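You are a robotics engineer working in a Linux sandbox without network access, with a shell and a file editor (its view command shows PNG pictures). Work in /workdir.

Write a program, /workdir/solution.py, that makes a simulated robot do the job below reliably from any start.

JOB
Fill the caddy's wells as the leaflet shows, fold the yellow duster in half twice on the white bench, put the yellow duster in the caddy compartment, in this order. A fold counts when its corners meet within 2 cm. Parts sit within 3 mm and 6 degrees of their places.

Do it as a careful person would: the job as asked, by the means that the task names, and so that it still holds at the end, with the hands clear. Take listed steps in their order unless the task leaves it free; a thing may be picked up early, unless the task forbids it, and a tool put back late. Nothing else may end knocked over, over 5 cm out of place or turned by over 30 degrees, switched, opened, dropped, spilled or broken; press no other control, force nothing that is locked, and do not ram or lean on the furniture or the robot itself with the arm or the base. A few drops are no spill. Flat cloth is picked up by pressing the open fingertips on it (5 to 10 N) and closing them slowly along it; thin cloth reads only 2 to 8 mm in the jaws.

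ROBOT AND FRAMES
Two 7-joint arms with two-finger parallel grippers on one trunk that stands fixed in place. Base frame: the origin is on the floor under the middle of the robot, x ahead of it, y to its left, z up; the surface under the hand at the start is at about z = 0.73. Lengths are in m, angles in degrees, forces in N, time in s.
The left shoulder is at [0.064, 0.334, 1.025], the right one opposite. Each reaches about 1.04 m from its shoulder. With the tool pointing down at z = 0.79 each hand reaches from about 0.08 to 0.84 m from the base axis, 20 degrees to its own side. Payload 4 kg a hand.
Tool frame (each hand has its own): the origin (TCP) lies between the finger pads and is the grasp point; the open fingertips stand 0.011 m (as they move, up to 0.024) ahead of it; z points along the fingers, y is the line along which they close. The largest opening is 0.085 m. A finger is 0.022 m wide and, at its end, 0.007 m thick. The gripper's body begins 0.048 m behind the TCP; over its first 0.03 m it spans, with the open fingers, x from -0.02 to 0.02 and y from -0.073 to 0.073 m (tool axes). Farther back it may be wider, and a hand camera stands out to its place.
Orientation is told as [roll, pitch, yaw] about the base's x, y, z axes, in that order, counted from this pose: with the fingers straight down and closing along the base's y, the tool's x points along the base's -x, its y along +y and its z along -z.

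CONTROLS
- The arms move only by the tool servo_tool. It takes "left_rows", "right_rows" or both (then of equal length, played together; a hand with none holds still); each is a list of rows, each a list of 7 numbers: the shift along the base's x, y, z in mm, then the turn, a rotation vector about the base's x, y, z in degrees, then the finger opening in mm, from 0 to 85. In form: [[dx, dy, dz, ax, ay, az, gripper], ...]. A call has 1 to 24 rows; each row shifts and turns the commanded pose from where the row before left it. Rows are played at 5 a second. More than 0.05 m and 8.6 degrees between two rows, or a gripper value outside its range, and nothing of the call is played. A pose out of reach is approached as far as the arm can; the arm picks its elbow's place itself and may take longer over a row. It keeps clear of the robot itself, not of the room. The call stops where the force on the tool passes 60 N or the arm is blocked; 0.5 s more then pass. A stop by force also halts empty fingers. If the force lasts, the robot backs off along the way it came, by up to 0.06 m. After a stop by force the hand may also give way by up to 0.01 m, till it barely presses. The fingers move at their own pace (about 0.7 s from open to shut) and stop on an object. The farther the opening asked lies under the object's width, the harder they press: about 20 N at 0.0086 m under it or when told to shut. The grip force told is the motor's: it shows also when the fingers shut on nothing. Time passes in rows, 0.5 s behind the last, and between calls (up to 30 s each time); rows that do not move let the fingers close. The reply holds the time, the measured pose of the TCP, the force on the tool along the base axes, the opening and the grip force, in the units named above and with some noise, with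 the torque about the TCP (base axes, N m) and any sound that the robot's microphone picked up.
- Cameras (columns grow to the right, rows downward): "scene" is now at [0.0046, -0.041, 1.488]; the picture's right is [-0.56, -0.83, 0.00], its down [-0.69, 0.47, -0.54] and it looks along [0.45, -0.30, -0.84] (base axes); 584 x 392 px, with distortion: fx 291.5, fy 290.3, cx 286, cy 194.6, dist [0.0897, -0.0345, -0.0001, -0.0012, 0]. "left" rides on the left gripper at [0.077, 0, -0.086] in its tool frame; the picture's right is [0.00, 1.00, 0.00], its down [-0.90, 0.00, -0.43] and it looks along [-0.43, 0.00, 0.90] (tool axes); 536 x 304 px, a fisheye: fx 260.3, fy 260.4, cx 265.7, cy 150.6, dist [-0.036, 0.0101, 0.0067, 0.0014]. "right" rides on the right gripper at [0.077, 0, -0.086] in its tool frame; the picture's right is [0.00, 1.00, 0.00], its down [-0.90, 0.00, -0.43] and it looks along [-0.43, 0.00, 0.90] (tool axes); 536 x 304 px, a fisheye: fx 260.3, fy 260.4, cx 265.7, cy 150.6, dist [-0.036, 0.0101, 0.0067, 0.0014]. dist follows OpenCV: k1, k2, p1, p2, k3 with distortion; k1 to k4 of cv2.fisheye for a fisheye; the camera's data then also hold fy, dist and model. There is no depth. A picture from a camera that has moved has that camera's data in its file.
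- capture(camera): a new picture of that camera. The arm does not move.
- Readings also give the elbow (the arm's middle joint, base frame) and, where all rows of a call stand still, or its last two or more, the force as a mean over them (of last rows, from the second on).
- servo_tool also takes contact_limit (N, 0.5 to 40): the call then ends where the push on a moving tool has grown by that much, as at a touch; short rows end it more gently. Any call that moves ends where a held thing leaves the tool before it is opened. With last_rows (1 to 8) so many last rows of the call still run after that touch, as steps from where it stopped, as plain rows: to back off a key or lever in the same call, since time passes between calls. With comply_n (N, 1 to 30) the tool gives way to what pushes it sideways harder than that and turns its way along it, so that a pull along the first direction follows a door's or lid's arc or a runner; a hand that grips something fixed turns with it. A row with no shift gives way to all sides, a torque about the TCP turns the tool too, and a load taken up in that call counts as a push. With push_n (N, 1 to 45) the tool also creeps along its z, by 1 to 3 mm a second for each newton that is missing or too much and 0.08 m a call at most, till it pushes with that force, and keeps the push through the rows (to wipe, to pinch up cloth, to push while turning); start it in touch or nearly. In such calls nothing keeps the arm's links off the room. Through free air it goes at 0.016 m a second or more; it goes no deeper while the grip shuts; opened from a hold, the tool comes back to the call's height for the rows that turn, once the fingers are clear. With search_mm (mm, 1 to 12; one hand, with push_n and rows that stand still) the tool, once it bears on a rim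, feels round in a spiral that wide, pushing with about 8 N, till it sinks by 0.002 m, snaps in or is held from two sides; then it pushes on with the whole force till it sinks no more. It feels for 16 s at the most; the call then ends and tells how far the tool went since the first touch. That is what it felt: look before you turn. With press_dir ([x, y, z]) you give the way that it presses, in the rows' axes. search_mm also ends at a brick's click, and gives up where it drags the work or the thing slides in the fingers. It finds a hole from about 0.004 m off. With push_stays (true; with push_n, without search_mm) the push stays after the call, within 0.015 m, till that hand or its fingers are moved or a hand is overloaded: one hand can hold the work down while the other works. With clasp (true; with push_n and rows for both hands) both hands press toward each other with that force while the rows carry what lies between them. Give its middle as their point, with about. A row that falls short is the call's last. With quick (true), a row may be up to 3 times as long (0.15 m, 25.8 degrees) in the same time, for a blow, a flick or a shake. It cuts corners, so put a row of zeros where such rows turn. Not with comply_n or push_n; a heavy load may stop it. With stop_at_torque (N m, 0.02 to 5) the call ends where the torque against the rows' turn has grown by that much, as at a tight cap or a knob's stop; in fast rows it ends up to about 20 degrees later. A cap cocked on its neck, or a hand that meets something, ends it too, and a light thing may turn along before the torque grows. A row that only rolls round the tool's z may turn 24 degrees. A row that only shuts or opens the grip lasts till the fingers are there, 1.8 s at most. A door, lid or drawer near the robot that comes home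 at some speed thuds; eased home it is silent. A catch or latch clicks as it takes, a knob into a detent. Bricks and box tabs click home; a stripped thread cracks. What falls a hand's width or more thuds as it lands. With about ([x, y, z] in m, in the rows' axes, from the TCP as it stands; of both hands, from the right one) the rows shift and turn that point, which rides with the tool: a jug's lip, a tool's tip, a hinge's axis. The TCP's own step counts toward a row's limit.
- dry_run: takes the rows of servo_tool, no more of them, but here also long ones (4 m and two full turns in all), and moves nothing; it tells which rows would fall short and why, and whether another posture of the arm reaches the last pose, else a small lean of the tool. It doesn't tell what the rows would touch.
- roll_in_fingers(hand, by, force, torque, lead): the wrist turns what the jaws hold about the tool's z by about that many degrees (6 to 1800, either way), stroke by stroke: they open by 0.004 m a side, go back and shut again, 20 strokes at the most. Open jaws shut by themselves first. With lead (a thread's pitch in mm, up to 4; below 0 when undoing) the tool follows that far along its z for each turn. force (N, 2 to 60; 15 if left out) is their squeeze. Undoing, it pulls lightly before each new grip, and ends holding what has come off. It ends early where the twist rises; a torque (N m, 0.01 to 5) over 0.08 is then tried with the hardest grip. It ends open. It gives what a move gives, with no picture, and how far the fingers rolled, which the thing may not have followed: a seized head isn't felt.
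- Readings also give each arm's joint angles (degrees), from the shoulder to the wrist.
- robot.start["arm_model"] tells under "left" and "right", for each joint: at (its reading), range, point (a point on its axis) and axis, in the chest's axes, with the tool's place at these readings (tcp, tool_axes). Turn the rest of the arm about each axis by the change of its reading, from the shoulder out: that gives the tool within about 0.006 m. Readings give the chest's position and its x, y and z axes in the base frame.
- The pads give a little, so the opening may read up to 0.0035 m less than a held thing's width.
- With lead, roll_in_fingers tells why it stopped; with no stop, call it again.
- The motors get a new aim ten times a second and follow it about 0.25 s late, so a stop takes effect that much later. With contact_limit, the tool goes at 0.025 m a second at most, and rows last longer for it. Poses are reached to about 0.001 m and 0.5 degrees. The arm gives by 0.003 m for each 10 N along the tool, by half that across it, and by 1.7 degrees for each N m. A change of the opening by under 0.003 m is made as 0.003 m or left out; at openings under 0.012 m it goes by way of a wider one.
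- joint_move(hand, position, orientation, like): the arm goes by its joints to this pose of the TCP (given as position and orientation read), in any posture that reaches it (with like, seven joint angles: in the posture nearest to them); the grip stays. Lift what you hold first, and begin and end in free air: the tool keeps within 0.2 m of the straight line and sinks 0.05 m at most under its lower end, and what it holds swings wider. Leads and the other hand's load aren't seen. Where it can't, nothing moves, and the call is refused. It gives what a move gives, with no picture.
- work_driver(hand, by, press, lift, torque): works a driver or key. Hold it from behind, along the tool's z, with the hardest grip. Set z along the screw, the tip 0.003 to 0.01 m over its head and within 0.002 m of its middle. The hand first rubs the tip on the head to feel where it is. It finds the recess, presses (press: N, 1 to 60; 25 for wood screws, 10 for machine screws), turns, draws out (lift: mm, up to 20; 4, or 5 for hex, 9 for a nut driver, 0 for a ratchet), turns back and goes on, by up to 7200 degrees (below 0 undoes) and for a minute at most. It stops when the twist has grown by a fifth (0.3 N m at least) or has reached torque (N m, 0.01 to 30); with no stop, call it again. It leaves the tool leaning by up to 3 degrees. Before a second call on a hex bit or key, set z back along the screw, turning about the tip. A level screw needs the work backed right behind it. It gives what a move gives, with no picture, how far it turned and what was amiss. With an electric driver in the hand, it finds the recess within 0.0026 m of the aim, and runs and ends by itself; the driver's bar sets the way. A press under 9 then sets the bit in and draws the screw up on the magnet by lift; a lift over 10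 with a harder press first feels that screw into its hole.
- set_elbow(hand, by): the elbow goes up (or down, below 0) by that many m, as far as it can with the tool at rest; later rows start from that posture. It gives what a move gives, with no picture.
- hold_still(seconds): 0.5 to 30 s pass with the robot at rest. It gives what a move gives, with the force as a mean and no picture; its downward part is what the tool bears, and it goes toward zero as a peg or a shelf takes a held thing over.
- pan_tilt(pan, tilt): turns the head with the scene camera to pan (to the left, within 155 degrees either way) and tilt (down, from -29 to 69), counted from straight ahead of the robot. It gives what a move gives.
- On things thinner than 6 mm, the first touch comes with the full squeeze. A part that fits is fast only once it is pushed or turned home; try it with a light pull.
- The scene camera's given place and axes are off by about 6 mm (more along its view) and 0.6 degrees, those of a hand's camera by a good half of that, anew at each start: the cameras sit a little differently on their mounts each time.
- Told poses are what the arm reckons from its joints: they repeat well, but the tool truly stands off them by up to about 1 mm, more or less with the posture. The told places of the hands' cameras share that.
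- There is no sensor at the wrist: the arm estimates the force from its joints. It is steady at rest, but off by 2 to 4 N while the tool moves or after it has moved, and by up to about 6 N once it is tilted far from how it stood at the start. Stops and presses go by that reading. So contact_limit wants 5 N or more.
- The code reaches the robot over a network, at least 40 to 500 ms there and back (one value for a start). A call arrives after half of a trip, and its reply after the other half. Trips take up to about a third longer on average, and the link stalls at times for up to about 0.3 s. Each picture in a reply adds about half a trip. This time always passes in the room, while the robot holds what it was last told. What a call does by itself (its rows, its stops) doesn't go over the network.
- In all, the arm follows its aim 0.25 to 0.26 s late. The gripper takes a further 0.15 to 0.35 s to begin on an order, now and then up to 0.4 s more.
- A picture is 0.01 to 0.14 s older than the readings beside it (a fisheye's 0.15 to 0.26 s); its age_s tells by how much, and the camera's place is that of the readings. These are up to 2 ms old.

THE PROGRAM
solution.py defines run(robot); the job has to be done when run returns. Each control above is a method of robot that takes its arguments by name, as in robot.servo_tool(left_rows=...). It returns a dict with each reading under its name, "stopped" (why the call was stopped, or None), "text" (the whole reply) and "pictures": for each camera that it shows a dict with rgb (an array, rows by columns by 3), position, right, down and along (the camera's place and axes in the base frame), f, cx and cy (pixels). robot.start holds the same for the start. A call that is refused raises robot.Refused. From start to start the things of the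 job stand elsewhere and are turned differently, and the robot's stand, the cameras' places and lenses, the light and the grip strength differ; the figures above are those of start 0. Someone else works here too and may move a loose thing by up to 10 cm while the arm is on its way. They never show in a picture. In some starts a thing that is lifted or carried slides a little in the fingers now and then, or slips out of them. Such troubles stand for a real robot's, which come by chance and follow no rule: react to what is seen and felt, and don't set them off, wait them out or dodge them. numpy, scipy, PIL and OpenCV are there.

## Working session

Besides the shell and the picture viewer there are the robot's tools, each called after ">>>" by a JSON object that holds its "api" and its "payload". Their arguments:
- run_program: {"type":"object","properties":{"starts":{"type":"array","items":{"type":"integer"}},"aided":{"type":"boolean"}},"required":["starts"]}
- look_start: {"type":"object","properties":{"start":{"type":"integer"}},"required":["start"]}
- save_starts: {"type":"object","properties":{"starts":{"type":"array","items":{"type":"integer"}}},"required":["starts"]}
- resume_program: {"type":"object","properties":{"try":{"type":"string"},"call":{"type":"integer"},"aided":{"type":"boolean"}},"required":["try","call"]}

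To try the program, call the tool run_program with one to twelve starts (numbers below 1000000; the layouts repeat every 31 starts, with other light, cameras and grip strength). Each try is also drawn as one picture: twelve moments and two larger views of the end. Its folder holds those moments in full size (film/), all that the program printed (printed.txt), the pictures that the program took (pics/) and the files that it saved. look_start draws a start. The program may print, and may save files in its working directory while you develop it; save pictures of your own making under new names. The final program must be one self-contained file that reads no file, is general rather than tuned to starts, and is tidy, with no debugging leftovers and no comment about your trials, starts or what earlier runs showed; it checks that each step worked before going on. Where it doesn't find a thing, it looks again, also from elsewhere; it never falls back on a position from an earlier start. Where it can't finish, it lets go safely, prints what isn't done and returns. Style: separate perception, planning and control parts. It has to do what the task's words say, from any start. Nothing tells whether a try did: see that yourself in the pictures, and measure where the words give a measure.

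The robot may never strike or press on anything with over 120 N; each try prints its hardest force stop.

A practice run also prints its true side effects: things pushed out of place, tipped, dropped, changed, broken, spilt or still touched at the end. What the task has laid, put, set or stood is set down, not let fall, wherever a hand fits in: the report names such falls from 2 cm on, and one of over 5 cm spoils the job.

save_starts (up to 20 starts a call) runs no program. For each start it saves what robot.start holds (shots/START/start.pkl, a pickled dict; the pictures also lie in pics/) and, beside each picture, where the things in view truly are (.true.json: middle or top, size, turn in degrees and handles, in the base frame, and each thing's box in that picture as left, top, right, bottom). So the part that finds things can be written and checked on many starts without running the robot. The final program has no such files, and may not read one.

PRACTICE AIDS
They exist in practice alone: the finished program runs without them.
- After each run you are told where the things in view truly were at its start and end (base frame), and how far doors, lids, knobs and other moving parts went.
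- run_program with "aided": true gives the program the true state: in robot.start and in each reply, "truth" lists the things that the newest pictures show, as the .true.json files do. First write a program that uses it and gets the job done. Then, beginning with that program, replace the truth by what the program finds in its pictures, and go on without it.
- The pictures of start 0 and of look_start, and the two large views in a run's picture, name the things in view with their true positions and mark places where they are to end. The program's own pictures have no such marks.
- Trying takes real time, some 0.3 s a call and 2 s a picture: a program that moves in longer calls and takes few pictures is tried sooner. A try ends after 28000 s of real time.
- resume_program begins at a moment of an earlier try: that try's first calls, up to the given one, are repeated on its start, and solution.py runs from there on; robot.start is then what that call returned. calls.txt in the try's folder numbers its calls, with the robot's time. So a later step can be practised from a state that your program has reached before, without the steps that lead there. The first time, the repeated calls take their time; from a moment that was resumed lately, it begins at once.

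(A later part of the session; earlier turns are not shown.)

```bash
cd /workdir && cat src/70_route.py src/72_grasp.py
```

```text
# --------------------------------------------------------------------------------------
# Planning: free space and routes
# --------------------------------------------------------------------------------------

ROW_SHIFT, ROW_TURN = 0.04, np.radians(8)
TRAVEL_MARGIN, SLIDE_ROOM = 0.012, 0.014


class Terrain:
    """How high everything on and around the bench stands, with a margin beside and over each thing."""

    def __init__(self, scene, margin, headroom, without=None):
        self.grid = Grid(scene.bench, (-0.5, 0.35), (-0.5, 0.5), 0.002)
        self.margin = margin
        self.height = scene.ground(self.grid.points, margin) + headroom
        x, y, _ = np.moveaxis(local_to(scene.leaflet, self.grid.points), -1, 0)
        slope = BENCH_TOP + (x + margin + 0.004) / np.tan(LEAFLET_LEAN)
        self._raise((y < LEAFLET_WIDTH / 2 + margin + 0.004), np.minimum(slope, BENCH_TOP + LEAFLET_HEIGHT))
        self._raise(self.grid.local[..., 0] > BENCH_DEPTH / 2 - 0.02 - margin, 3.0)
        for part, pose in scene.parts.items():
            if part is not without:
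                self._add_part(part, pose)
        if scene.missing():
            self._raise(True, CADDY_FLOOR + max(map(height_of, PARTS)) + headroom)

    def _raise(self, where, height):
        self.height = np.maximum(self.height, np.where(where, height, 0.0))

    def _add_part(self, part, pose):
        points = place(pose, part_skin(part, 0.0015))
        tops = np.zeros(self.grid.shape, np.float32)
        np.maximum.at(tops, self.grid.cells(points), points[:, 2] + self.margin)
        size = 2 * max(round(self.margin / self.grid.cell), 1) + 1
        self._raise(True, cv2.dilate(tops, cv2.getStructuringElement(cv2.MORPH_ELLIPSE, (size, size))))

    def lift(self, pose, skin):
        """How far these points of a tool at this pose must rise to be clear; below 0 if they are."""
        points = place(pose, skin)
        return float(np.max(self.height[self.grid.cells(points)] - points[:, 2]))


def turning(hand, start, goal, joint):
    """The tool's axes from share 0 to share 1 of a move, the way round that spares the last joint."""
    (swing, twist), (end_swing, end_twist) = swing_and_twist(start.R), swing_and_twist(goal.R)
    roll = joint + wrap(wrist_roll(hand, start) - joint)
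    bearing = wrap(heading(shoulder_to_wrist(hand, goal)) - heading(shoulder_to_wrist(hand, start)))
    by = wrist_roll(hand, goal) - roll + bearing
    if abs(wrap(by)) < 0.4:
        by = wrap(by)
    return (lambda share: turn(swing + (end_swing - swing) * share) @ tool_frame(along(twist + by * share)),
            np.hypot(length(end_swing - swing), by))


def rows_between(a, b, step=ROW_SHIFT):
    return int(max(length(b.p - a.p) / step, length(turn_vector(b.R @ a.R.T)) / ROW_TURN) / 1.04) + 1


def poses_between(a, b, count):
    """Evenly from after a up to b."""
    by = turn_vector(b.R @ a.R.T)
    return [Pose(a.p + (b.p - a.p) * share, turn(by * share) @ a.R) for share in np.arange(1, count + 1) / count]


def in_rows(poses, step=ROW_SHIFT):
    """The way through these nearby poses, after the first, cut into rows."""
    return [row for a, b in zip(poses, poses[1:]) for row in poses_between(a, b, rows_between(a, b, step))]


def playable(starts, tracks):
    """Lists of (pose, opening) by hand, made equally long, with every step that is too long for a row cut up."""
    rows, lasts = {hand: [] for hand in tracks}, dict(starts)
    for k in range(max(map(len, tracks.values()))):
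        goals = {hand: track[min(k, len(track) - 1)] for hand, track in tracks.items()}
        count = max(rows_between(lasts[hand], pose) for hand, (pose, _) in goals.items())
        for hand, (pose, opening) in goals.items():
            rows[hand] += [(row, opening) for row in poses_between(lasts[hand], pose, count)]
            lasts[hand] = pose
    return rows


def route(terrain, hand, start, goal, skin, joint):
    """Up, across and down from start to goal, as low and as directly as the terrain allows."""
    axes, angle = turning(hand, start, goal, joint)
    inward = -terrain.grid.frame.R[:, 0]
    aside = np.cross(UP, unit(level(goal.p - start.p) + 1e-6))
    middle = (start.p + goal.p) / 2
    options = []
    for via in [middle, middle + 0.07 * aside, middle - 0.07 * aside, middle + 0.2 * inward,
                start.p + 0.12 * inward, goal.p + 0.12 * inward, start.p + 0.25 * inward, goal.p + 0.25 * inward]:
        marks = np.cumsum([0.0, length(via - start.p) + 1e-6, length(goal.p - via) + 1e-6])
        count = int(max(marks[2] / ROW_SHIFT, angle / ROW_TURN)) + 1
        shares = np.linspace(0, 1, 2 * count + 1)
        points = np.column_stack([np.interp(shares * marks[2], marks, xs) for xs in zip(start.p, via, goal.p)])
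        poses = [leaned_into_reach(hand, point, axes(share)) for point, share in zip(points, shares)]
        lifts = ndimage.maximum_filter1d([max(terrain.lift(pose, skin), 0.0) for pose in poses], 5)
        options.append((0.01 * count + 0.2 * marks[2] + 4 * lifts.max(), lifts[::2], poses[::2]))
        if lifts.max() <= max(lifts[0], lifts[-1]) < 0.1:
            break
    _, lifts, poses = min(options, key=lambda option: option[0])
    if lifts.max() > 0.35:
        return None
    across = [leaned_into_reach(hand, pose.p + UP * lift, pose.R) for pose, lift in zip(poses, lifts)]
    rise = [start] + [moved(start, UP * lifts[0])] * (2 if lifts[0] > 0.002 else 0)
    fall = [moved(goal, UP * lifts[-1])] * (2 if lifts[-1] > 0.002 else 0) + [goal]
    return in_rows(rise + across[1:-1] + fall)


def parking(hand, bench):
    """A pose out to the hand's own side, well away from the wall behind the bench."""
    side = 1 if hand == "left" else -1
    for bearing in np.radians(np.arange(70, -30, -10)) * side:
        point = level(SHOULDER[hand] + 0.33 * along(bearing), 1.0)
        if local_to(bench, point)[0] < 0.06:
            break
    return Pose(point, tool_frame(along(bearing - side * 1.4)))
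# --------------------------------------------------------------------------------------
# Planning: taking a part and setting it down
# --------------------------------------------------------------------------------------

FINGER_PLAY = 0.006
RELEASE_PLAY = 0.004
BARE_FOOT = 0.0245
HEADINGS = np.radians(np.arange(0, 360, 10))
MARGIN_COSTS = ((0.010, 0.0), (0.007, 0.6), (0.004, 2.5), (0.002, 8.0))
TIGHT = 3.0
Transfer = namedtuple("Transfer", "cost part well hand pick put")


def opening_for(part, play):
    return round(2 * (radius_of(part) + play), 4)


def reach_down(part, tilt):
    """How far the fingertips reach under the TCP when they hold the part."""
    tilt = np.radians(tilt)
    return fingertip(2 * radius_of(part) - 0.004) * np.cos(tilt) + FINGER_HALF_WIDTH * abs(np.sin(tilt))


def picks(scene, part, pose, bare=BARE_FOOT):
    """Tool poses that hold the part as it stands or lies, in groups that hold it the same way."""
    if is_lying(pose):
        waist = place(pose, UP * part.waist)
        for sign, tilt in itertools.product((1, -1), range(-60, 61, 10)):
            R = tool_frame(sign * pose.R[:, 2], tilt)
            height = max(scene.ground(waist) + 0.0025, waist[2] - 0.02) + reach_down(part, tilt)
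            yield [Pose(waist + R[:, 2] * (height - waist[2]) / R[2, 2], R)]
        return
    standing = pose if pose.R[2, 2] > 0 else flipped(part, pose)
    for tilt in (0, 6, -6, 12, -12, 20, -20, 30, -30, 45, -45):
        middle = UP * (bare + reach_down(part, tilt))
        yield [compose(standing, Pose(middle, tool_frame(along(angle), tilt))) for angle in HEADINGS]


def hold_of(tool, pose):
    """The part's pose in the tool frame once the pads have centred it."""
    hold = compose(inverse(tool), pose)
    axis = unit(hold.R[:, 2] * [1, 0, 1])
    return Pose(hold.p * [1, 0, 1], np.column_stack([np.cross([0, 1, 0], axis), [0, 1, 0], axis]))


def tool_for(hold, pose, angle):
    """The tool pose that stands a held part on this pose, with the camera toward `angle`."""
    return compose(Pose(pose.p, turn(UP * (angle + np.pi))), inverse(hold))


class Clearance:
    """What it costs to come down on a pose with the fingers round a part."""

    def __init__(self, scene, part):
        self.part = part
        self.terrains = [(Terrain(scene, margin, 0.001, part), cost) for margin, cost in MARGIN_COSTS]

    def cost(self, hand, pose, play):
        if not (can_take(hand, pose) and in_reach(hand, moved(pose, UP * 0.05))):
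            return np.inf
        skin = hand_skin(opening_for(self.part, play))
        return next((cost for terrain, cost in self.terrains if terrain.lift(pose, skin) <= 0), np.inf)


def hold_tilt(hold):
    """By how many degrees the tool is tilted when the held part is upright."""
    return np.degrees(np.arctan2(hold.R[0, 2], -hold.R[2, 2]))


def into_well(scene, index):
    """Ends of a transfer with the part in a well, best where the neighbours don't hide the well."""
    seat = scene.seat(index)
    filled_side = scene.caddy.R[:, 1] * (index > 0)

    def puts(hold):
        if abs(hold_tilt(hold)) < 21:
            for angle in HEADINGS:
                yield 1.5 * max(along(angle) @ filled_side, 0) + 0.06 * max(hold_tilt(hold), 0), tool_for(hold, seat, angle)

    return puts


def into_compartment(scene, part, lying):
    """Ends of a transfer with the part on a free spot of the compartment.

    It is stood upright if the hold allows that, else laid so that it can be stood up next. The middle is
    kept for parts that lie.
    """
    others = [pose.p for other, pose in scene.parts.items() if other is not part and other not in scene.filled]
    spots = [(-0.025, 0.0), (-0.025, 0.04), (-0.025, -0.04)] if lying else [
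        (-0.083, 0.083), (-0.083, -0.083), (-0.083, 0.0), (-0.02, 0.083), (-0.02, -0.083)]
    spots = [level(place(scene.caddy, [*spot, 0.0]), CADDY_FLOOR) for spot in spots]
    spots = [spot for spot in spots if all(length(spot - other) > 0.07 for other in others)][:3]

    def puts(hold):
        tilt = hold_tilt(hold)
        for spot, angle in itertools.product(spots, HEADINGS[::2]):
            if abs(tilt) < 61:
                yield 4.0 + 0.0008 * tilt ** 2, tool_for(hold, upright(*spot, 0.0), angle)
            elif abs(abs(tilt) - 90) < 46:
                R = tool_frame(along(angle), tilt - np.sign(tilt) * 90)
                middle = spot + UP * radius_of(part)
                leaning = Pose(middle, tool_frame(-R @ hold.R[:, 2], 45))
                awkward = (not any(can_take(hand, leaning) for hand in HANDS)
                           or any(length(other - middle - 0.06 * R @ hold.R[:, 2]) < 0.08 for other in others))
                yield 11.0 + 3.0 * awkward, Pose(middle - R @ middle_of(part, hold), R)

    return puts


def best_put(clearance, puts, hand, hold, roll):
    """The cost and the tool pose of the best end for a held part, from this roll of the wrist."""
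    ends = [(extra + clearance.cost(hand, tool, RELEASE_PLAY) + 0.15 * abs(wrist_roll(hand, tool) - roll), tool)
            for extra, tool in puts(hold)]
    return min(ends, key=lambda option: option[0], default=(np.inf, None))


def transfers(scene, part, well, rolls, hand_costs):
    """Ways to move a part into a well, or with None for the well into the compartment."""
    clearance, pose, found = Clearance(scene, part), scene.parts[part], []
    puts = into_compartment(scene, part, is_lying(pose)) if well is None else into_well(scene, well)
    for group in picks(scene, part, pose):
        hold = hold_of(group[0], pose)
        lean = np.degrees(length(swing_and_twist(group[0].R)[0]))
        for hand in HANDS:
            cost, pick = min(((clearance.cost(hand, tool, FINGER_PLAY) + 0.15 * abs(wrist_roll(hand, tool) - rolls[hand]), tool)
                              for tool in group), key=lambda option: option[0])
            if np.isfinite(cost):
                extra, put = best_put(clearance, puts, hand, hold, wrist_roll(hand, pick))
                found.append(Transfer(cost + extra + hand_costs[hand] + 0.04 * lean, part, well, hand, pick, put))
    return [transfer for transfer in found if np.isfinite(transfer.cost)]


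def twists(scene, part, by, rolls, hand_costs):
    """Ways to turn a part in its well by an angle, or by as much of it as its neighbours and the wrist allow."""
    clearance, step, found = Clearance(scene, part), HEADINGS[1], []
    shoulder = max(height for radius, height in part.profile if radius == radius_of(part))
    for group, hand in itertools.product(picks(scene, part, scene.parts[part], shoulder - 0.014), HANDS):
        lean = np.degrees(length(swing_and_twist(group[0].R)[0]))
        costs = np.array([clearance.cost(hand, tool, FINGER_PLAY) for tool in group])
        for first, pick in enumerate(group):
            worst = np.maximum.accumulate(costs[(first + np.arange(int(abs(by) / step) + 2) * int(np.sign(by))) % len(group)])
            steps = np.sum(worst < TIGHT) - 1
            if steps > 0 and lean < 21:
                angle = np.clip(by, -steps * step, steps * step)
                cost = (worst[steps] + 3.0 * (angle != by) + 3.0 * abs(by - angle) + 0.2 * lean
                        + hand_costs[hand] + 0.15 * abs(wrist_roll(hand, pick) - rolls[hand]))
                found.append(Transfer(cost, part, scene.filled.index(part), hand, pick, Pose(pick.p, turn(UP * angle) @ pick.R)))
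    return sorted(found, key=lambda transfer: transfer.cost)


def well_cost(scene, part, rolls):
    """What it costs to come down on the next well with the part, if it is held in the best way."""
    seat, puts, clearance = scene.seat(len(scene.filled)), into_well(scene, len(scene.filled)), Clearance(scene, part)
    return min(best_put(clearance, puts, hand, hold_of(group[0], seat), rolls[hand])[0]
               for group in picks(scene, part, seat) for hand in HANDS)


def next_transfers(scene, part, rolls, hand_costs):
    """The best next moves toward putting a part in its well: straight there, by way of the
    compartment, or first taking away a neighbour of the part or of the well."""
    def dearer(options, extra):
        return [transfer._replace(cost=transfer.cost + extra) for transfer in options if np.isfinite(extra)]

    def own(scene):
        return (transfers(scene, part, len(scene.filled), rolls, hand_costs)
                + dearer(transfers(scene, part, None, rolls, hand_costs), well_cost(scene, part, rolls)))

    def cheapest(options):
        return min((transfer.cost for transfer in options), default=np.inf)

    options, ends = own(scene), np.array([scene.parts[part].p, scene.seat(len(scene.filled)).p])
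    for other, pose in scene.parts.items():
        if cheapest(options) > TIGHT and other not in (part, *scene.filled) and length(ends - pose.p).min() < 0.15:
            cleared = copy.copy(scene)
            cleared.parts = {**scene.parts, other: moved(pose, -UP)}
            options += dearer(transfers(scene, other, None, rolls, hand_costs),
                              min(cheapest(own(cleared)), 30.0 + length(ends - pose.p).min()))
    return sorted(options, key=lambda transfer: transfer.cost)
```

```bash
cd /workdir && cat src/80_rig.py src/82_bench.py
```

```text
# --------------------------------------------------------------------------------------
# Control: the arms and their cameras
# --------------------------------------------------------------------------------------

MOST_ROWS = 24
DOWN = [0.0, 0.0, -1.0]
TOOL_AT_ZERO = [-1.0, 1.0, -1.0]


class Setback(Exception):
    """A step did not work; the message tells which."""


class Rig:
    """Both arms, with what they read and what they were last told."""

    def __init__(self, robot):
        self.robot = robot
        self._read(robot.start)
        self.aim = dict(self.pose)
        self.opening = {hand: min(self.width(hand), WIDE_OPEN) for hand in HANDS}
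        self.mount = {hand: np.zeros(6) for hand in HANDS}
        self.at_rest = True

    def _read(self, reply):
        self.reply = reply
        self.pose = {hand: Pose(np.array(reply[hand + "_position"]),
                                Rotation.from_euler("xyz", reply[hand + "_orientation"], degrees=True).as_matrix()
                                * TOOL_AT_ZERO) for hand in HANDS}

    def width(self, hand):
        return self.reply[hand + "_gripper_width"]

    def force(self, hand):
        return np.array(self.reply[hand + "_ft_force"])

    def last_joint(self, hand):
        return np.radians(self.reply[hand + "_joint angles"][6]) * (-1 if hand == "left" else 1)

    def wait(self, seconds=0.5):
        self._read(self.robot.hold_still(seconds=seconds))

    def turn_head(self, pan, tilt):
        self._read(self.robot.pan_tilt(pan=pan, tilt=tilt))
        self.wait()

    def rest(self):
        """Waits until neither the arms nor the fingers move."""
        for _ in range(6):
            if self.at_rest:
                break
            before = {hand: (self.pose[hand], self.width(hand)) for hand in HANDS}
            self.wait()
            self.at_rest = all(length(self.pose[hand].p - pose.p) < 0.0008 and abs(self.width(hand) - width) < 0.0005
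                               and length(turn_vector(self.pose[hand].R @ pose.R.T)) < 0.006
                               for hand, (pose, width) in before.items())

    def settle(self, *hands):
        """In free air: takes the poses reached as the ones to go on from."""
        self.rest()
        self.aim.update({hand: self.pose[hand] for hand in hands})

    def view_of(self, camera, picture):
        if camera not in HANDS:
            return View(picture)
        return View(picture, self.pose[camera], self.width(camera), self.mount[camera])

    def look(self, camera):
        self.rest()
        return self.view_of(camera, self.robot.capture(camera=camera)["pictures"][camera])

    def _rows(self, hand, track):
        lasts = [self.aim[hand]] + [pose for pose, _ in track]
        return [np.r_[(pose.p - last.p) * 1000, np.degrees(turn_vector(pose.R @ last.R.T)), opening * 1000].tolist()
                for last, (pose, opening) in zip(lasts, track)]

    def _astray(self, hands):
        return any(length(self.pose[hand].p - self.aim[hand].p) > 0.009
                   or length(turn_vector(self.pose[hand].R @ self.aim[hand].R.T)) > 0.08 for hand in hands)

    def play(self, tracks, **options):
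        """Plays lists of (pose, opening) by hand, and tells why they were stopped, if they were."""
        tracks = playable(self.aim, tracks)
        for first in range(0, max(map(len, tracks.values())), MOST_ROWS):
            piece = {hand: track[first:first + MOST_ROWS] for hand, track in tracks.items()}
            self._read(self.robot.servo_tool(**{hand + "_rows": self._rows(hand, piece[hand]) for hand in piece}, **options))
            self.at_rest = False
            for hand in piece:
                self.aim[hand], self.opening[hand] = piece[hand][-1]
            stopped = self.reply["stopped"]
            if not stopped and "push_n" not in options and self._astray(tracks):
                self.rest()
                stopped = "the arm fell short" if self._astray(tracks) else None
            if stopped:
                self.aim.update({hand: self.pose[hand] for hand in tracks})
                return stopped
        return None

    def follow(self, ways, opening=None, **options):
        """Plays lists of poses by hand, with one more row at the end for the arm to catch up."""
        return self.play({hand: [(pose, self.opening[hand] if opening is None else opening) for pose in way + way[-1:]]
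                          for hand, way in ways.items()}, **options)

    def move(self, goals, step=ROW_SHIFT, opening=None, **options):
        """Straight to nearby poses."""
        return self.follow({hand: in_rows([self.aim[hand], goal], step) for hand, goal in goals.items()}, opening, **options)

    def shift(self, hands, by, step=ROW_SHIFT, **options):
        return self.move({hand: moved(self.aim[hand], by) for hand in hands}, step, **options)

    def grip(self, hands, opening, rows=2, **options):
        return self.play({hand: [(self.aim[hand], opening)] * rows for hand in hands}, **options)

    def press(self, hands, force, rows=2, **options):
        """Creeps straight down until the tools push with this force, and goes on from where they end."""
        self.play({hand: [(self.aim[hand], self.opening[hand])] * rows for hand in hands}, push_n=force, press_dir=DOWN, **options)
        self.aim.update({hand: self.pose[hand] for hand in hands})

    def is_awry(self, hand):
        """Whether the arm has worked itself into a posture with the elbow out or the wrist bent backward."""
        joints = self.reply[hand + "_joint angles"]
        return abs(joints[2]) > 35 or abs(joints[4]) > 45 or joints[5] < 0

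    def rearrange(self, hand):
        """In free air: brings an arm that is awry back to having its elbow up."""
        if not self.is_awry(hand):
            return
        pose, sign = self.aim[hand], -1 if hand == "left" else 1
        bearing, roll = sign * np.degrees([heading(shoulder_to_wrist(hand, pose)), wrist_roll(hand, pose)])
        angles = Rotation.from_matrix(pose.R * TOOL_AT_ZERO).as_euler("xyz", degrees=True)
        log('REARRANGE', np.round(self.reply[hand + '_joint angles']))
        try:
            self._read(self.robot.joint_move(hand=hand, position=pose.p.tolist(), orientation=angles.tolist(),
                                             like=[bearing, 25.0, 0.0, 100.0, 0.0, 55.0, roll]))
        except self.robot.Refused as e:
            log('REFUSED', e)
            self._read(self.robot.set_elbow(hand=hand, by=0.4))
        self.at_rest = False
        self.settle(hand)
        log('REARRANGED', np.round(self.reply[hand + "_joint angles"]), self.reply['text'][:0])

    def corrected(self, hand, goal):
        """The aim for a nearby pose, allowing for what the arm at rest now misses its aim by."""
        aim, pose = self.aim[hand], self.pose[hand]
        return Pose(goal.p + aim.p - pose.p, goal.R @ pose.R.T @ aim.R)

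    def would_reach(self, ways):
        """Whether the robot expects to follow these lists of poses from where it stands."""
        count = max(map(len, ways.values()))
        picks = np.unique(np.linspace(0, count - 1, MOST_ROWS).round().astype(int))
        rows = {hand + "_rows": self._rows(hand, [(way[min(k, len(way) - 1)], self.opening[hand]) for k in picks])
                for hand, way in ways.items()}
        return not any("would fall short" in key for key in self.robot.dry_run(**rows))
# --------------------------------------------------------------------------------------
# Control: getting about the bench and looking at it
# --------------------------------------------------------------------------------------

LOOK_HEIGHT, FREE_HEIGHT = 0.92, 0.96
SURVEY = ((0.02, 0.02), (0.02, 0.17), (0.12, 0.31), (0.0, 0.32), (-0.13, 0.32))
WIDER_SURVEY = ((-0.2, 0.15), (-0.15, 0.0), (-0.17, -0.2), (0.0, -0.2), (-0.05, 0.15), (0.2, 0.32), (-0.2, 0.32))


class Bench:
    """The robot at the bench: what it knows of the scene, and the moves that keep clear of it."""

    def __init__(self, robot):
        self.rig = Rig(robot)
        self.scene = None
        self.calibrated, self.parked = set(), set()
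        self.hand = None

    def find_scene(self):
        """Finds the bench, the caddy and the leaflet, turning the head if the first pictures don't show them."""
        views = [self.rig.view_of(camera, picture) for camera, picture in self.rig.robot.start["pictures"].items()]
        for pan, tilt in ((0, 55), (40, 55), (-40, 55), (20, 68), (-20, 68), (None, None)):
            bench = find_bench(views)
            things = bench and (find_caddy(views, bench), find_leaflet(views, bench))
            if things and None not in things:
                self.scene = Scene(bench, *things)
                return
            if pan is not None:
                self.rig.turn_head(pan, tilt)
                views.append(self.rig.look("scene"))
        raise Setback("the bench, the caddy and the leaflet were not all found")

    def way(self, hand, start, goal, joint, load=None):
        """Rows from start to goal. `load` is a held part, which may slide down, with its pose in the tool frame."""
        skin = hand_skin(round(self.rig.opening[hand], 3) if load is None else opening_for(load[0], 0.0))
        if load is not None:
            body = place(load[1], part_skin(load[0], 0.008))
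            skin = np.vstack([skin, body, body + [0.0, 0.0, SLIDE_ROOM]])
        return route(Terrain(self.scene, TRAVEL_MARGIN, TRAVEL_MARGIN, load and load[0]), hand, start, goal, skin, joint)

    def travel(self, hand, goal, opening=None, load=None):
        rig = self.rig
        if opening is not None and abs(opening - rig.opening[hand]) > 0.001:
            rig.grip([hand], opening)
        rows = self.way(hand, rig.aim[hand], goal, rig.last_joint(hand), load)
        self.parked.discard(hand)
        if rows and rig.is_awry(hand) and not rig.would_reach({hand: rows}):
            self.unwind(hand)
            rows = self.way(hand, rig.aim[hand], goal, rig.last_joint(hand), load)
        stopped = "no free way" if rows is None else rig.follow({hand: rows})
        if stopped:
            raise Setback(f"the {hand} hand did not get there: {stopped}")

    def unwind(self, hand):
        """Takes the hand up and away from the wall, where its arm is free to find a better posture."""
        rig, bench = self.rig, self.scene.bench
        high = leaned_into_reach(hand, level(rig.aim[hand].p, max(rig.aim[hand].p[2], FREE_HEIGHT)), rig.aim[hand].R)
        back = max(local_to(bench, high.p)[0] + 0.18, 0.0) * bench.R[:, 0]
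        log('UNWIND', MM(high.p), np.round(rig.reply[hand + '_joint angles']))
        rig.follow({hand: in_rows([rig.aim[hand], high, leaned_into_reach(hand, high.p - back, high.R)])})
        rig.settle(hand)
        rig.rearrange(hand)

    def park(self, hand):
        if hand not in self.parked:
            self.travel(hand, parking(hand, self.scene.bench))
            self.parked.add(hand)

    def use(self, hand):
        """Makes room for a hand, and the first time finds how its camera sits."""
        self.park(OTHER[hand])
        self.hand = hand
        if hand not in self.calibrated:
            self.calibrate(hand)

    def calibrate(self, hand):
        rig, scene = self.rig, self.scene
        point = level(place(scene.caddy, [0.06, 0.0, 0.0]), 0.87)
        rolls = np.radians([135, 45, -45, -135]) * (1 if wrist_roll(hand, rig.aim[hand]) > 0 else -1)
        views = []
        for roll in rolls:
            side = along(heading(point - SHOULDER[hand]) + roll)
            self.travel(hand, leaned_into_reach(hand, point, tool_frame(side)), WIDE_OPEN)
            views.append(rig.look(hand).without(scene.bodies()))
        caddy, fit = calibrate(views, scene.caddy, scene.empty_wells())
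        if share_found(fit) < 0.8:
            again = calibrate(views, find_caddy(views, scene.bench) or caddy, scene.empty_wells())
            caddy, fit = max((caddy, fit), again, key=lambda found: share_found(found[1]))
        log('CALIBRATED', hand, round(share_found(fit), 2))
        if share_found(fit) < 0.6:
            raise Setback("the caddy was not found from close by")
        scene.move_caddy(caddy)
        rig.mount[hand] = fit.values[4:]
        self.calibrated.add(hand)
        return [view.mounted(rig.mount[hand]) for view in views]

    def follow_caddy(self, view):
        """Brings the caddy's pose up to date from a hand's view, with the head's help if it has been moved.

        Tells how far it stood from where it was last seen.
        """
        scene, before = self.scene, self.scene.caddy
        caddy, fit = refine_caddy([view.without(scene.bodies())], before, scene.empty_wells())
        if share_found(fit) < 0.5:
            scene.move_caddy(find_caddy([view, self.rig.look("scene")], scene.bench, before) or before)
            caddy, fit = refine_caddy([view.without(scene.bodies())], scene.caddy, scene.empty_wells(), (12, 8, 5, 3, 2, 2))
        scene.move_caddy(caddy if share_found(fit) >= 0.5 else before)
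        if share_found(fit) < 0.5:
            raise Setback("the caddy was not found")
        return length(place(caddy, rectangle(*CADDY_TOP_FACE)) - place(before, rectangle(*CADDY_TOP_FACE))).max()

    def look_over(self, point, height=LOOK_HEIGHT, local=(0.0, 0.0, 0.0), side=None):
        """A view with a point of the tool over a point, and if that can be with the camera to this side, or else left or right."""
        hand, now = self.hand, self.rig.aim[self.hand]
        terrain = Terrain(self.scene, TRAVEL_MARGIN, TRAVEL_MARGIN)

        def cost(pose):
            roll = wrist_roll(hand, pose)
            askew = abs(pose.R[:, 0] @ self.scene.bench.R[:, 0]) if side is None else 4 * length(pose.R[:, 0] - side)
            return (abs(roll - wrist_roll(hand, now)) * 0.3 + 10 * (abs(roll) > ROLL_LIMIT) + 4 * length(swing_and_twist(pose.R)[0])
                    + 30 * max(terrain.lift(pose, hand_skin(WIDE_OPEN)), 0) + askew)

        pose = min((leaned_into_reach(hand, level(point, height), tool_frame(along(angle)), local) for angle in HEADINGS[::2]), key=cost)
        lift = max(terrain.lift(pose, hand_skin(WIDE_OPEN)), 0)
        if lift < 0.15:
            self.travel(hand, leaned_into_reach(hand, pose.p + UP * lift, pose.R), WIDE_OPEN)
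        return self.rig.look(hand)

    def nearer_hand(self, point):
        return min(HANDS, key=lambda hand: abs(length(level(point - SHOULDER[hand])) - 0.4))

    def survey(self):
        """Looks the bench over, and tells the order of the parts that the leaflet shows."""
        scene = self.scene
        self.hand = self.nearer_hand(place(scene.bench, [0.0, 0.12, 0.0]))
        self.park(OTHER[self.hand])
        views = self.calibrate(self.hand)
        order = None
        for back, side in ((0.04, 0.0), (0.07, 0.06), (0.07, -0.06), (0.12, 0.0)):
            views.append(self.look_over(place(scene.leaflet, [-back, PLAN_CENTRE[0] + side, 0.0]), 0.91))
            scene.leaflet = find_leaflet(views, scene.bench) or scene.leaflet
            order = read_plan(views, scene.leaflet)
            if order:
                break
        else:
            raise Setback("the leaflet could not be read")
        views += [self.look_over(place(scene.bench, [*stop, 0.0])) for stop in SURVEY]
        scene.bench = refine_bench(views, scene.bench)
        scene.board = find_board(views, scene.bench, scene.caddy)
        self.search(views)
        return order

    def search(self, views, first=()):
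        """Looks for the parts whose places aren't known, from these points first and then all over the bench."""
        scene = self.scene
        stops = [*first, *(place(scene.bench, [*stop, 0.0]) for stop in (SURVEY if len(first) else ()) + WIDER_SURVEY)]
        while True:
            if len(views) > 1:
                find_parts(views, scene, min(SURE, LIKELY + 0.02 * len(stops)))
            if not scene.missing():
                return
            if not stops:
                raise Setback("not found: " + ", ".join(part.name for part in scene.missing()))
            views.append(self.look_over(stops.pop(0)))

    def look_again(self, part):
        """Forgets where a part was, and looks for it, first round that place."""
        last = self.scene.parts.pop(part).p
        ahead, left = self.scene.bench.R.T[:2]
        self.search([], [last + 0.05 * left, last - 0.05 * left, last - 0.06 * ahead])
```

```bash
cd /workdir && cat src/85_fill.py src/90_run.py
```

```text
# --------------------------------------------------------------------------------------
# Control: filling the wells
# --------------------------------------------------------------------------------------

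TOUCH = 6.0
SIGHT_HEIGHT = 0.022
LABEL_PLAY = np.radians(3)


class Filler:
    """Moves the parts, one transfer at a time. `hold` is the pose in the tool frame of the part in the fingers."""

    def __init__(self, bench):
        self.bench, self.rig, self.scene = bench, bench.rig, bench.scene
        self.part = self.hand = self.hold = None

    def fill_all(self):
        for part in self.bench.survey():
            self.fill(part)
            if part.label and not self.face_label(part):
                print(f"{part.name}: its label could not be turned to the front")

    def check_all(self):
        """Sees that all parts still sit in their wells."""
        bench, scene = self.bench, self.scene
        unseen = dict(enumerate(scene.filled))
        for spot in ((0.03, 0.0), (0.09, 0.07), (0.09, -0.07), (0.15, 0.0)):
            view = bench.look_over(place(scene.caddy, [*spot, 0.0]), 0.89)
            bench.follow_caddy(view)
            unseen = {well: part for well, part in unseen.items() if not is_seated([view], scene, part, well)}
            if not unseen:
                return
        raise Setback("no longer seen in its well: " + ", ".join(part.name for part in unseen.values()))

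    def fill(self, part):
        """Puts a part in the next well."""
        for _ in range(12):
            transfer = self.choose(part)
            self.part, self.hand = transfer.part, transfer.hand
            try:
                self.carry_out(transfer)
            except Setback as setback:
                print(f"{transfer.part.name}: {setback}")
                self.get_rid()
                self.bench.look_again(transfer.part)
                if length(self.scene.parts[part].p - self.scene.seat(len(self.scene.filled)).p) < 0.006:
                    self.confirm(part, self.bench.look_over(self.scene.parts[part].p, 0.86))
            if part in self.scene.filled:
                return
        raise Setback(f"the {part.name} would not go into its well")

    def hand_states(self):
        """By hand: how its wrist is rolled, and what it costs to bring it to the work."""
        return ({hand: wrist_roll(hand, self.rig.aim[hand]) for hand in HANDS},
                {hand: 1.0 * (hand != self.bench.hand) + 0.5 * (hand not in self.bench.calibrated) for hand in HANDS})

    def choose(self, part):
        """The cheapest next transfer that the robot expects to be able to follow."""
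        rig, bench = self.rig, self.bench
        for transfer in next_transfers(self.scene, part, *self.hand_states())[:8]:
            hand = transfer.hand
            bench.use(hand)
            there = bench.way(hand, rig.aim[hand], transfer.pick, rig.last_joint(hand))
            onward = bench.way(hand, transfer.pick, transfer.put, wrist_roll(hand, transfer.pick))
            if there and onward and rig.would_reach({hand: there}) and rig.would_reach({hand: there + onward}):
                return transfer
        raise Setback(f"there is no way to take the {part.name}")

    def carry_out(self, transfer):
        if not self.take(transfer.pick):
            return
        self.rig.shift([self.hand], UP * 0.012, 0.006)
        self.check_grip()
        if transfer.well is None:
            self.set_down(transfer.put)
        else:
            self.insert(transfer.put, transfer.well)
        self.let_go()
        if transfer.well is None:
            self.check_put()
        elif not self.confirm(self.part, self.rig.look(self.hand)):
            raise Setback("it does not sit in its well")

    def over(self, tool):
        """The tool raised so that its fingertips are clear of the part."""
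        top = place(self.scene.parts[self.part], part_skin(self.part, 0.008))[:, 2].max()
        lowest = place(tool, hand_skin(opening_for(self.part, FINGER_PLAY)))[:, 2].min()
        return moved(tool, UP * (top + 0.012 - lowest))

    def take(self, pick):
        """Grips the part, unless it stands a little otherwise than was planned for."""
        rig, scene, part, hand = self.rig, self.scene, self.part, self.hand
        planned = scene.parts[part]
        self.bench.travel(hand, self.over(pick), opening_for(part, FINGER_PLAY))
        pose, score = check_part([rig.look(hand)], scene, part, planned)
        log('TAKE',part.name,round(score,2),(pose.p-planned.p)*1000)
        if score < LIKELY:
            raise Setback("it is not where it was seen")
        scene.parts[part] = pose = settled(scene, part, pose)
        shift = level(middle_of(part, pose) - middle_of(part, planned))
        if length(shift) > 0.004 or pose.R[:, 2] @ planned.R[:, 2] < np.cos(np.radians(7)):
            return False
        aim = rig.corrected(hand, moved(pick, shift))
        rig.move({hand: self.over(aim)})
        if rig.move({hand: aim}, 0.005, contact_limit=TOUCH + 1):
            if rig.pose[hand].p[2] > pick.p[2] + 0.002:
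                raise Setback("the fingers met something on the way down")
            rig.shift([hand], UP * 0.003)
        rig.grip([hand], 0.0, 1)
        rig.rest()
        self.hold = hold_of(rig.pose[hand], pose)
        self.check_grip()
        return True

    def holds(self):
        return self.hold is not None and -0.008 < self.rig.width(self.hand) - 2 * radius_of(self.part) < 0.002

    def check_grip(self):
        if not self.holds():
            raise Setback("it is not in the fingers")

    def carry_to(self, tool):
        """Takes the part to a pose of the tool and looks how it lies in the fingers and where the caddy is.

        Tells whether both are about as they were thought to be.
        """
        rig, scene, part, hand, before = self.rig, self.scene, self.part, self.hand, self.hold
        self.bench.travel(hand, tool, load=(part, before))
        self.check_grip()
        view = rig.look(hand)
        hold, share = find_held(view.without(scene.bodies(without=[part])), part, before)
        if share < 0.28:
            raise Setback("it could not be made out in the fingers")
        self.hold, scene.parts[part] = hold, compose(view.tool, hold)
        astray = self.bench.follow_caddy(view) if view.camera.R[2, 2] < -0.6 else 0.0
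        log('SIGHT',round(share,2),(hold.p-before.p)*1000,round(hold_tilt(hold)-hold_tilt(before),1),round(astray*1000,1),rig.width(hand))
        return astray < 0.005 and length(hold.p - before.p) < 0.006 and abs(hold_tilt(hold) - hold_tilt(before)) < 7

    def new_put(self, puts):
        roll = wrist_roll(self.hand, self.rig.aim[self.hand])
        cost, put = best_put(Clearance(self.scene, self.part), puts, self.hand, self.hold, roll)
        if not np.isfinite(cost):
            raise Setback("it can't be set down as it lies in the fingers")
        return put

    def set_down(self, put):
        """Lowers the part in the compartment until that bears it."""
        rig, scene, part, hand = self.rig, self.scene, self.part, self.hand
        lying = is_lying(scene.parts[part])
        for _ in range(3):
            if self.carry_to(moved(put, UP * SIGHT_HEIGHT)):
                break
            put = self.new_put(into_compartment(scene, part, lying))
        self.lower(SIGHT_HEIGHT + 0.01)
        self.check_grip()
        scene.parts[part] = compose(rig.pose[hand], self.hold)

    def lower(self, most):
        """Down until something bears the hand, and back till it barely presses."""
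        if self.rig.shift([self.hand], -UP * most, 0.0025, contact_limit=TOUCH):
            self.rig.shift([self.hand], UP * 0.001)

    def insert(self, put, well):
        """Sights the part on its well and lowers it; where it lands on the rim, it is felt into the well."""
        rig, scene, part, hand = self.rig, self.scene, self.part, self.hand

        def at(height):
            return tool_for(self.hold, moved(scene.seat(well), UP * (WELL_DEPTH + height)), swing_and_twist(put.R)[1])

        def depth():
            return CADDY_TOP - compose(rig.pose[hand], self.hold).p[2]

        for _ in range(5):
            if not self.carry_to(at(SIGHT_HEIGHT)):
                put = self.new_put(into_well(scene, well))
                continue
            rig.move({hand: rig.corrected(hand, at(0.005))}, 0.01)
            rig.shift([hand], -UP * (WELL_DEPTH + 0.01), 0.0025, contact_limit=TOUCH + 1)
            log('DOWN',(compose(rig.pose[hand], self.hold).p-scene.seat(well).p)@tool_frame(at(0).R[:,0])*1000,rig.force(hand))
            for feeling in ({}, {"search_mm": 2.5}):
                if depth() < WELL_DEPTH - 0.003 and (depth() < WELL_DEPTH / 2 or not feeling):
                    rig.press([hand], 8, rows=8, **feeling)
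                    log('FELT',feeling,(compose(rig.pose[hand], self.hold).p-scene.seat(well).p)@tool_frame(at(0).R[:,0])*1000,rig.force(hand))
            self.check_grip()
            if depth() >= WELL_DEPTH / 2:
                rig.shift([hand], UP * 0.001)
                scene.parts[part] = scene.seat(well)
                return
            rig.shift([hand], UP * (max(depth(), 0.0) + 0.008), 0.004)
        raise Setback("it would not go into its well")

    def let_go(self):
        """Opens the fingers and raises them clear of the part."""
        rig, hand = self.rig, self.hand
        if rig.opening[hand] == 0.0:
            rig.grip([hand], opening_for(self.part, RELEASE_PLAY), 1)
        self.hold = None
        rig.settle(hand)
        rig.move({hand: leaned_into_reach(hand, rig.aim[hand].p + UP * 0.065, rig.aim[hand].R)}, 0.015)

    def get_rid(self):
        """Frees the hand: what it holds is set down in the compartment, or failing that right under it."""
        if self.holds():
            try:
                self.set_down(self.new_put(into_compartment(self.scene, self.part, False)))
            except Setback:
                self.lower(0.15 if self.holds() else 0.0)
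        self.let_go()

    def free_hand(self):
        if self.hold is not None:
            self.get_rid()

    def check_put(self):
        """Sees that the part is where it was put in the compartment."""
        scene, part = self.scene, self.part
        views = [self.rig.look(self.hand), self.bench.look_over(middle_of(part, scene.parts[part]))]
        pose, score = check_part(views, scene, part, scene.parts[part])
        log('PUT',part.name,round(score,2),(pose.p-scene.parts[part].p)*1000)
        if score < LIKELY:
            raise Setback("it is not where it was put")
        scene.parts[part] = settled(scene, part, pose)

    def confirm(self, part, view):
        """Counts the part as done if the view shows it seated in the next well."""
        scene, well = self.scene, len(self.scene.filled)
        self.bench.follow_caddy(view)
        if is_seated([view], scene, part, well):
            scene.filled.append(part)
            scene.parts[part] = scene.seat(well)
        return part in scene.filled

    def label_error(self, part):
        """By how much a seated part's label is turned from the front, as seen from the side of the empty wells."""
        bench, scene, well = self.bench, self.scene, self.scene.filled.index(part)
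        label = place(scene.seat(well), UP * part.label[1])
        view = bench.look_over(label, label[2], (-0.055, 0.0, 0.05), scene.caddy.R @ along(np.pi + LABEL_ARC / 2))
        bench.follow_caddy(view)
        return find_label([view.without(scene.bodies(without=scene.filled))], stub_of(part), scene.seat(well))[0]

    def face_label(self, part):
        """Turns a seated part, stroke by stroke, until its label is to the front; tells whether it is."""
        for _ in range(6):
            try:
                error = self.label_error(part)
                log('LABEL', part.name, round(np.degrees(error)), label_truth(part))
                if abs(error) < LABEL_PLAY:
                    return True
                self.twist(twists(self.scene, part, -error, *self.hand_states()))
            except Setback as setback:
                print(f"{part.name}: {setback}")
                self.let_go()
        return False

    def twist(self, options):
        if not options:
            raise Setback("there is no room to turn it")
        _, self.part, _, self.hand, pick, put = options[0]
        log('TWIST', self.hand, round(options[0].cost, 1), round(np.degrees(turn_vector(put.R @ pick.R.T)[2])), round(np.degrees(np.arcsin(pick.R[2, 0]))))
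        self.bench.use(self.hand)
        if self.take(pick):
            aim = self.rig.aim[self.hand]
            stopped = self.rig.move({self.hand: Pose(aim.p, put.R @ pick.R.T @ aim.R)})
            log('TWISTED', stopped, self.rig.force(self.hand))
            self.let_go()
# --------------------------------------------------------------------------------------
# The job
# --------------------------------------------------------------------------------------

STEPS = ("fill the caddy's wells", "fold the duster in half", "fold it in half again", "put it in the compartment")


def worked(step, *arguments):
    """Does a step and tells whether it worked; if it didn't, prints why."""
    try:
        step(*arguments)
    except Exception as trouble:
        log('EXC', _tb.format_exc()[-700:].replace('\n', ' | '))
        print(f"Stopped: {trouble}")
        return False
    return True


def run(robot):
    bench, undone = Bench(robot), list(STEPS)
    if worked(bench.find_scene):
        filler, folder = Filler(bench), Folder(bench)
        for step in (filler.fill_all, folder.fold_once, folder.fold_again, folder.stow):
            if not worked(step):
                break
            undone.pop(0)
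        worked(filler.free_hand)
        worked(folder.let_go)
        if not undone and not worked(filler.check_all):
            undone.append(STEPS[0])
        for hand in HANDS:
            worked(bench.park, hand)
    print("Not done: " + "; ".join(undone) if undone else "Done.")
```

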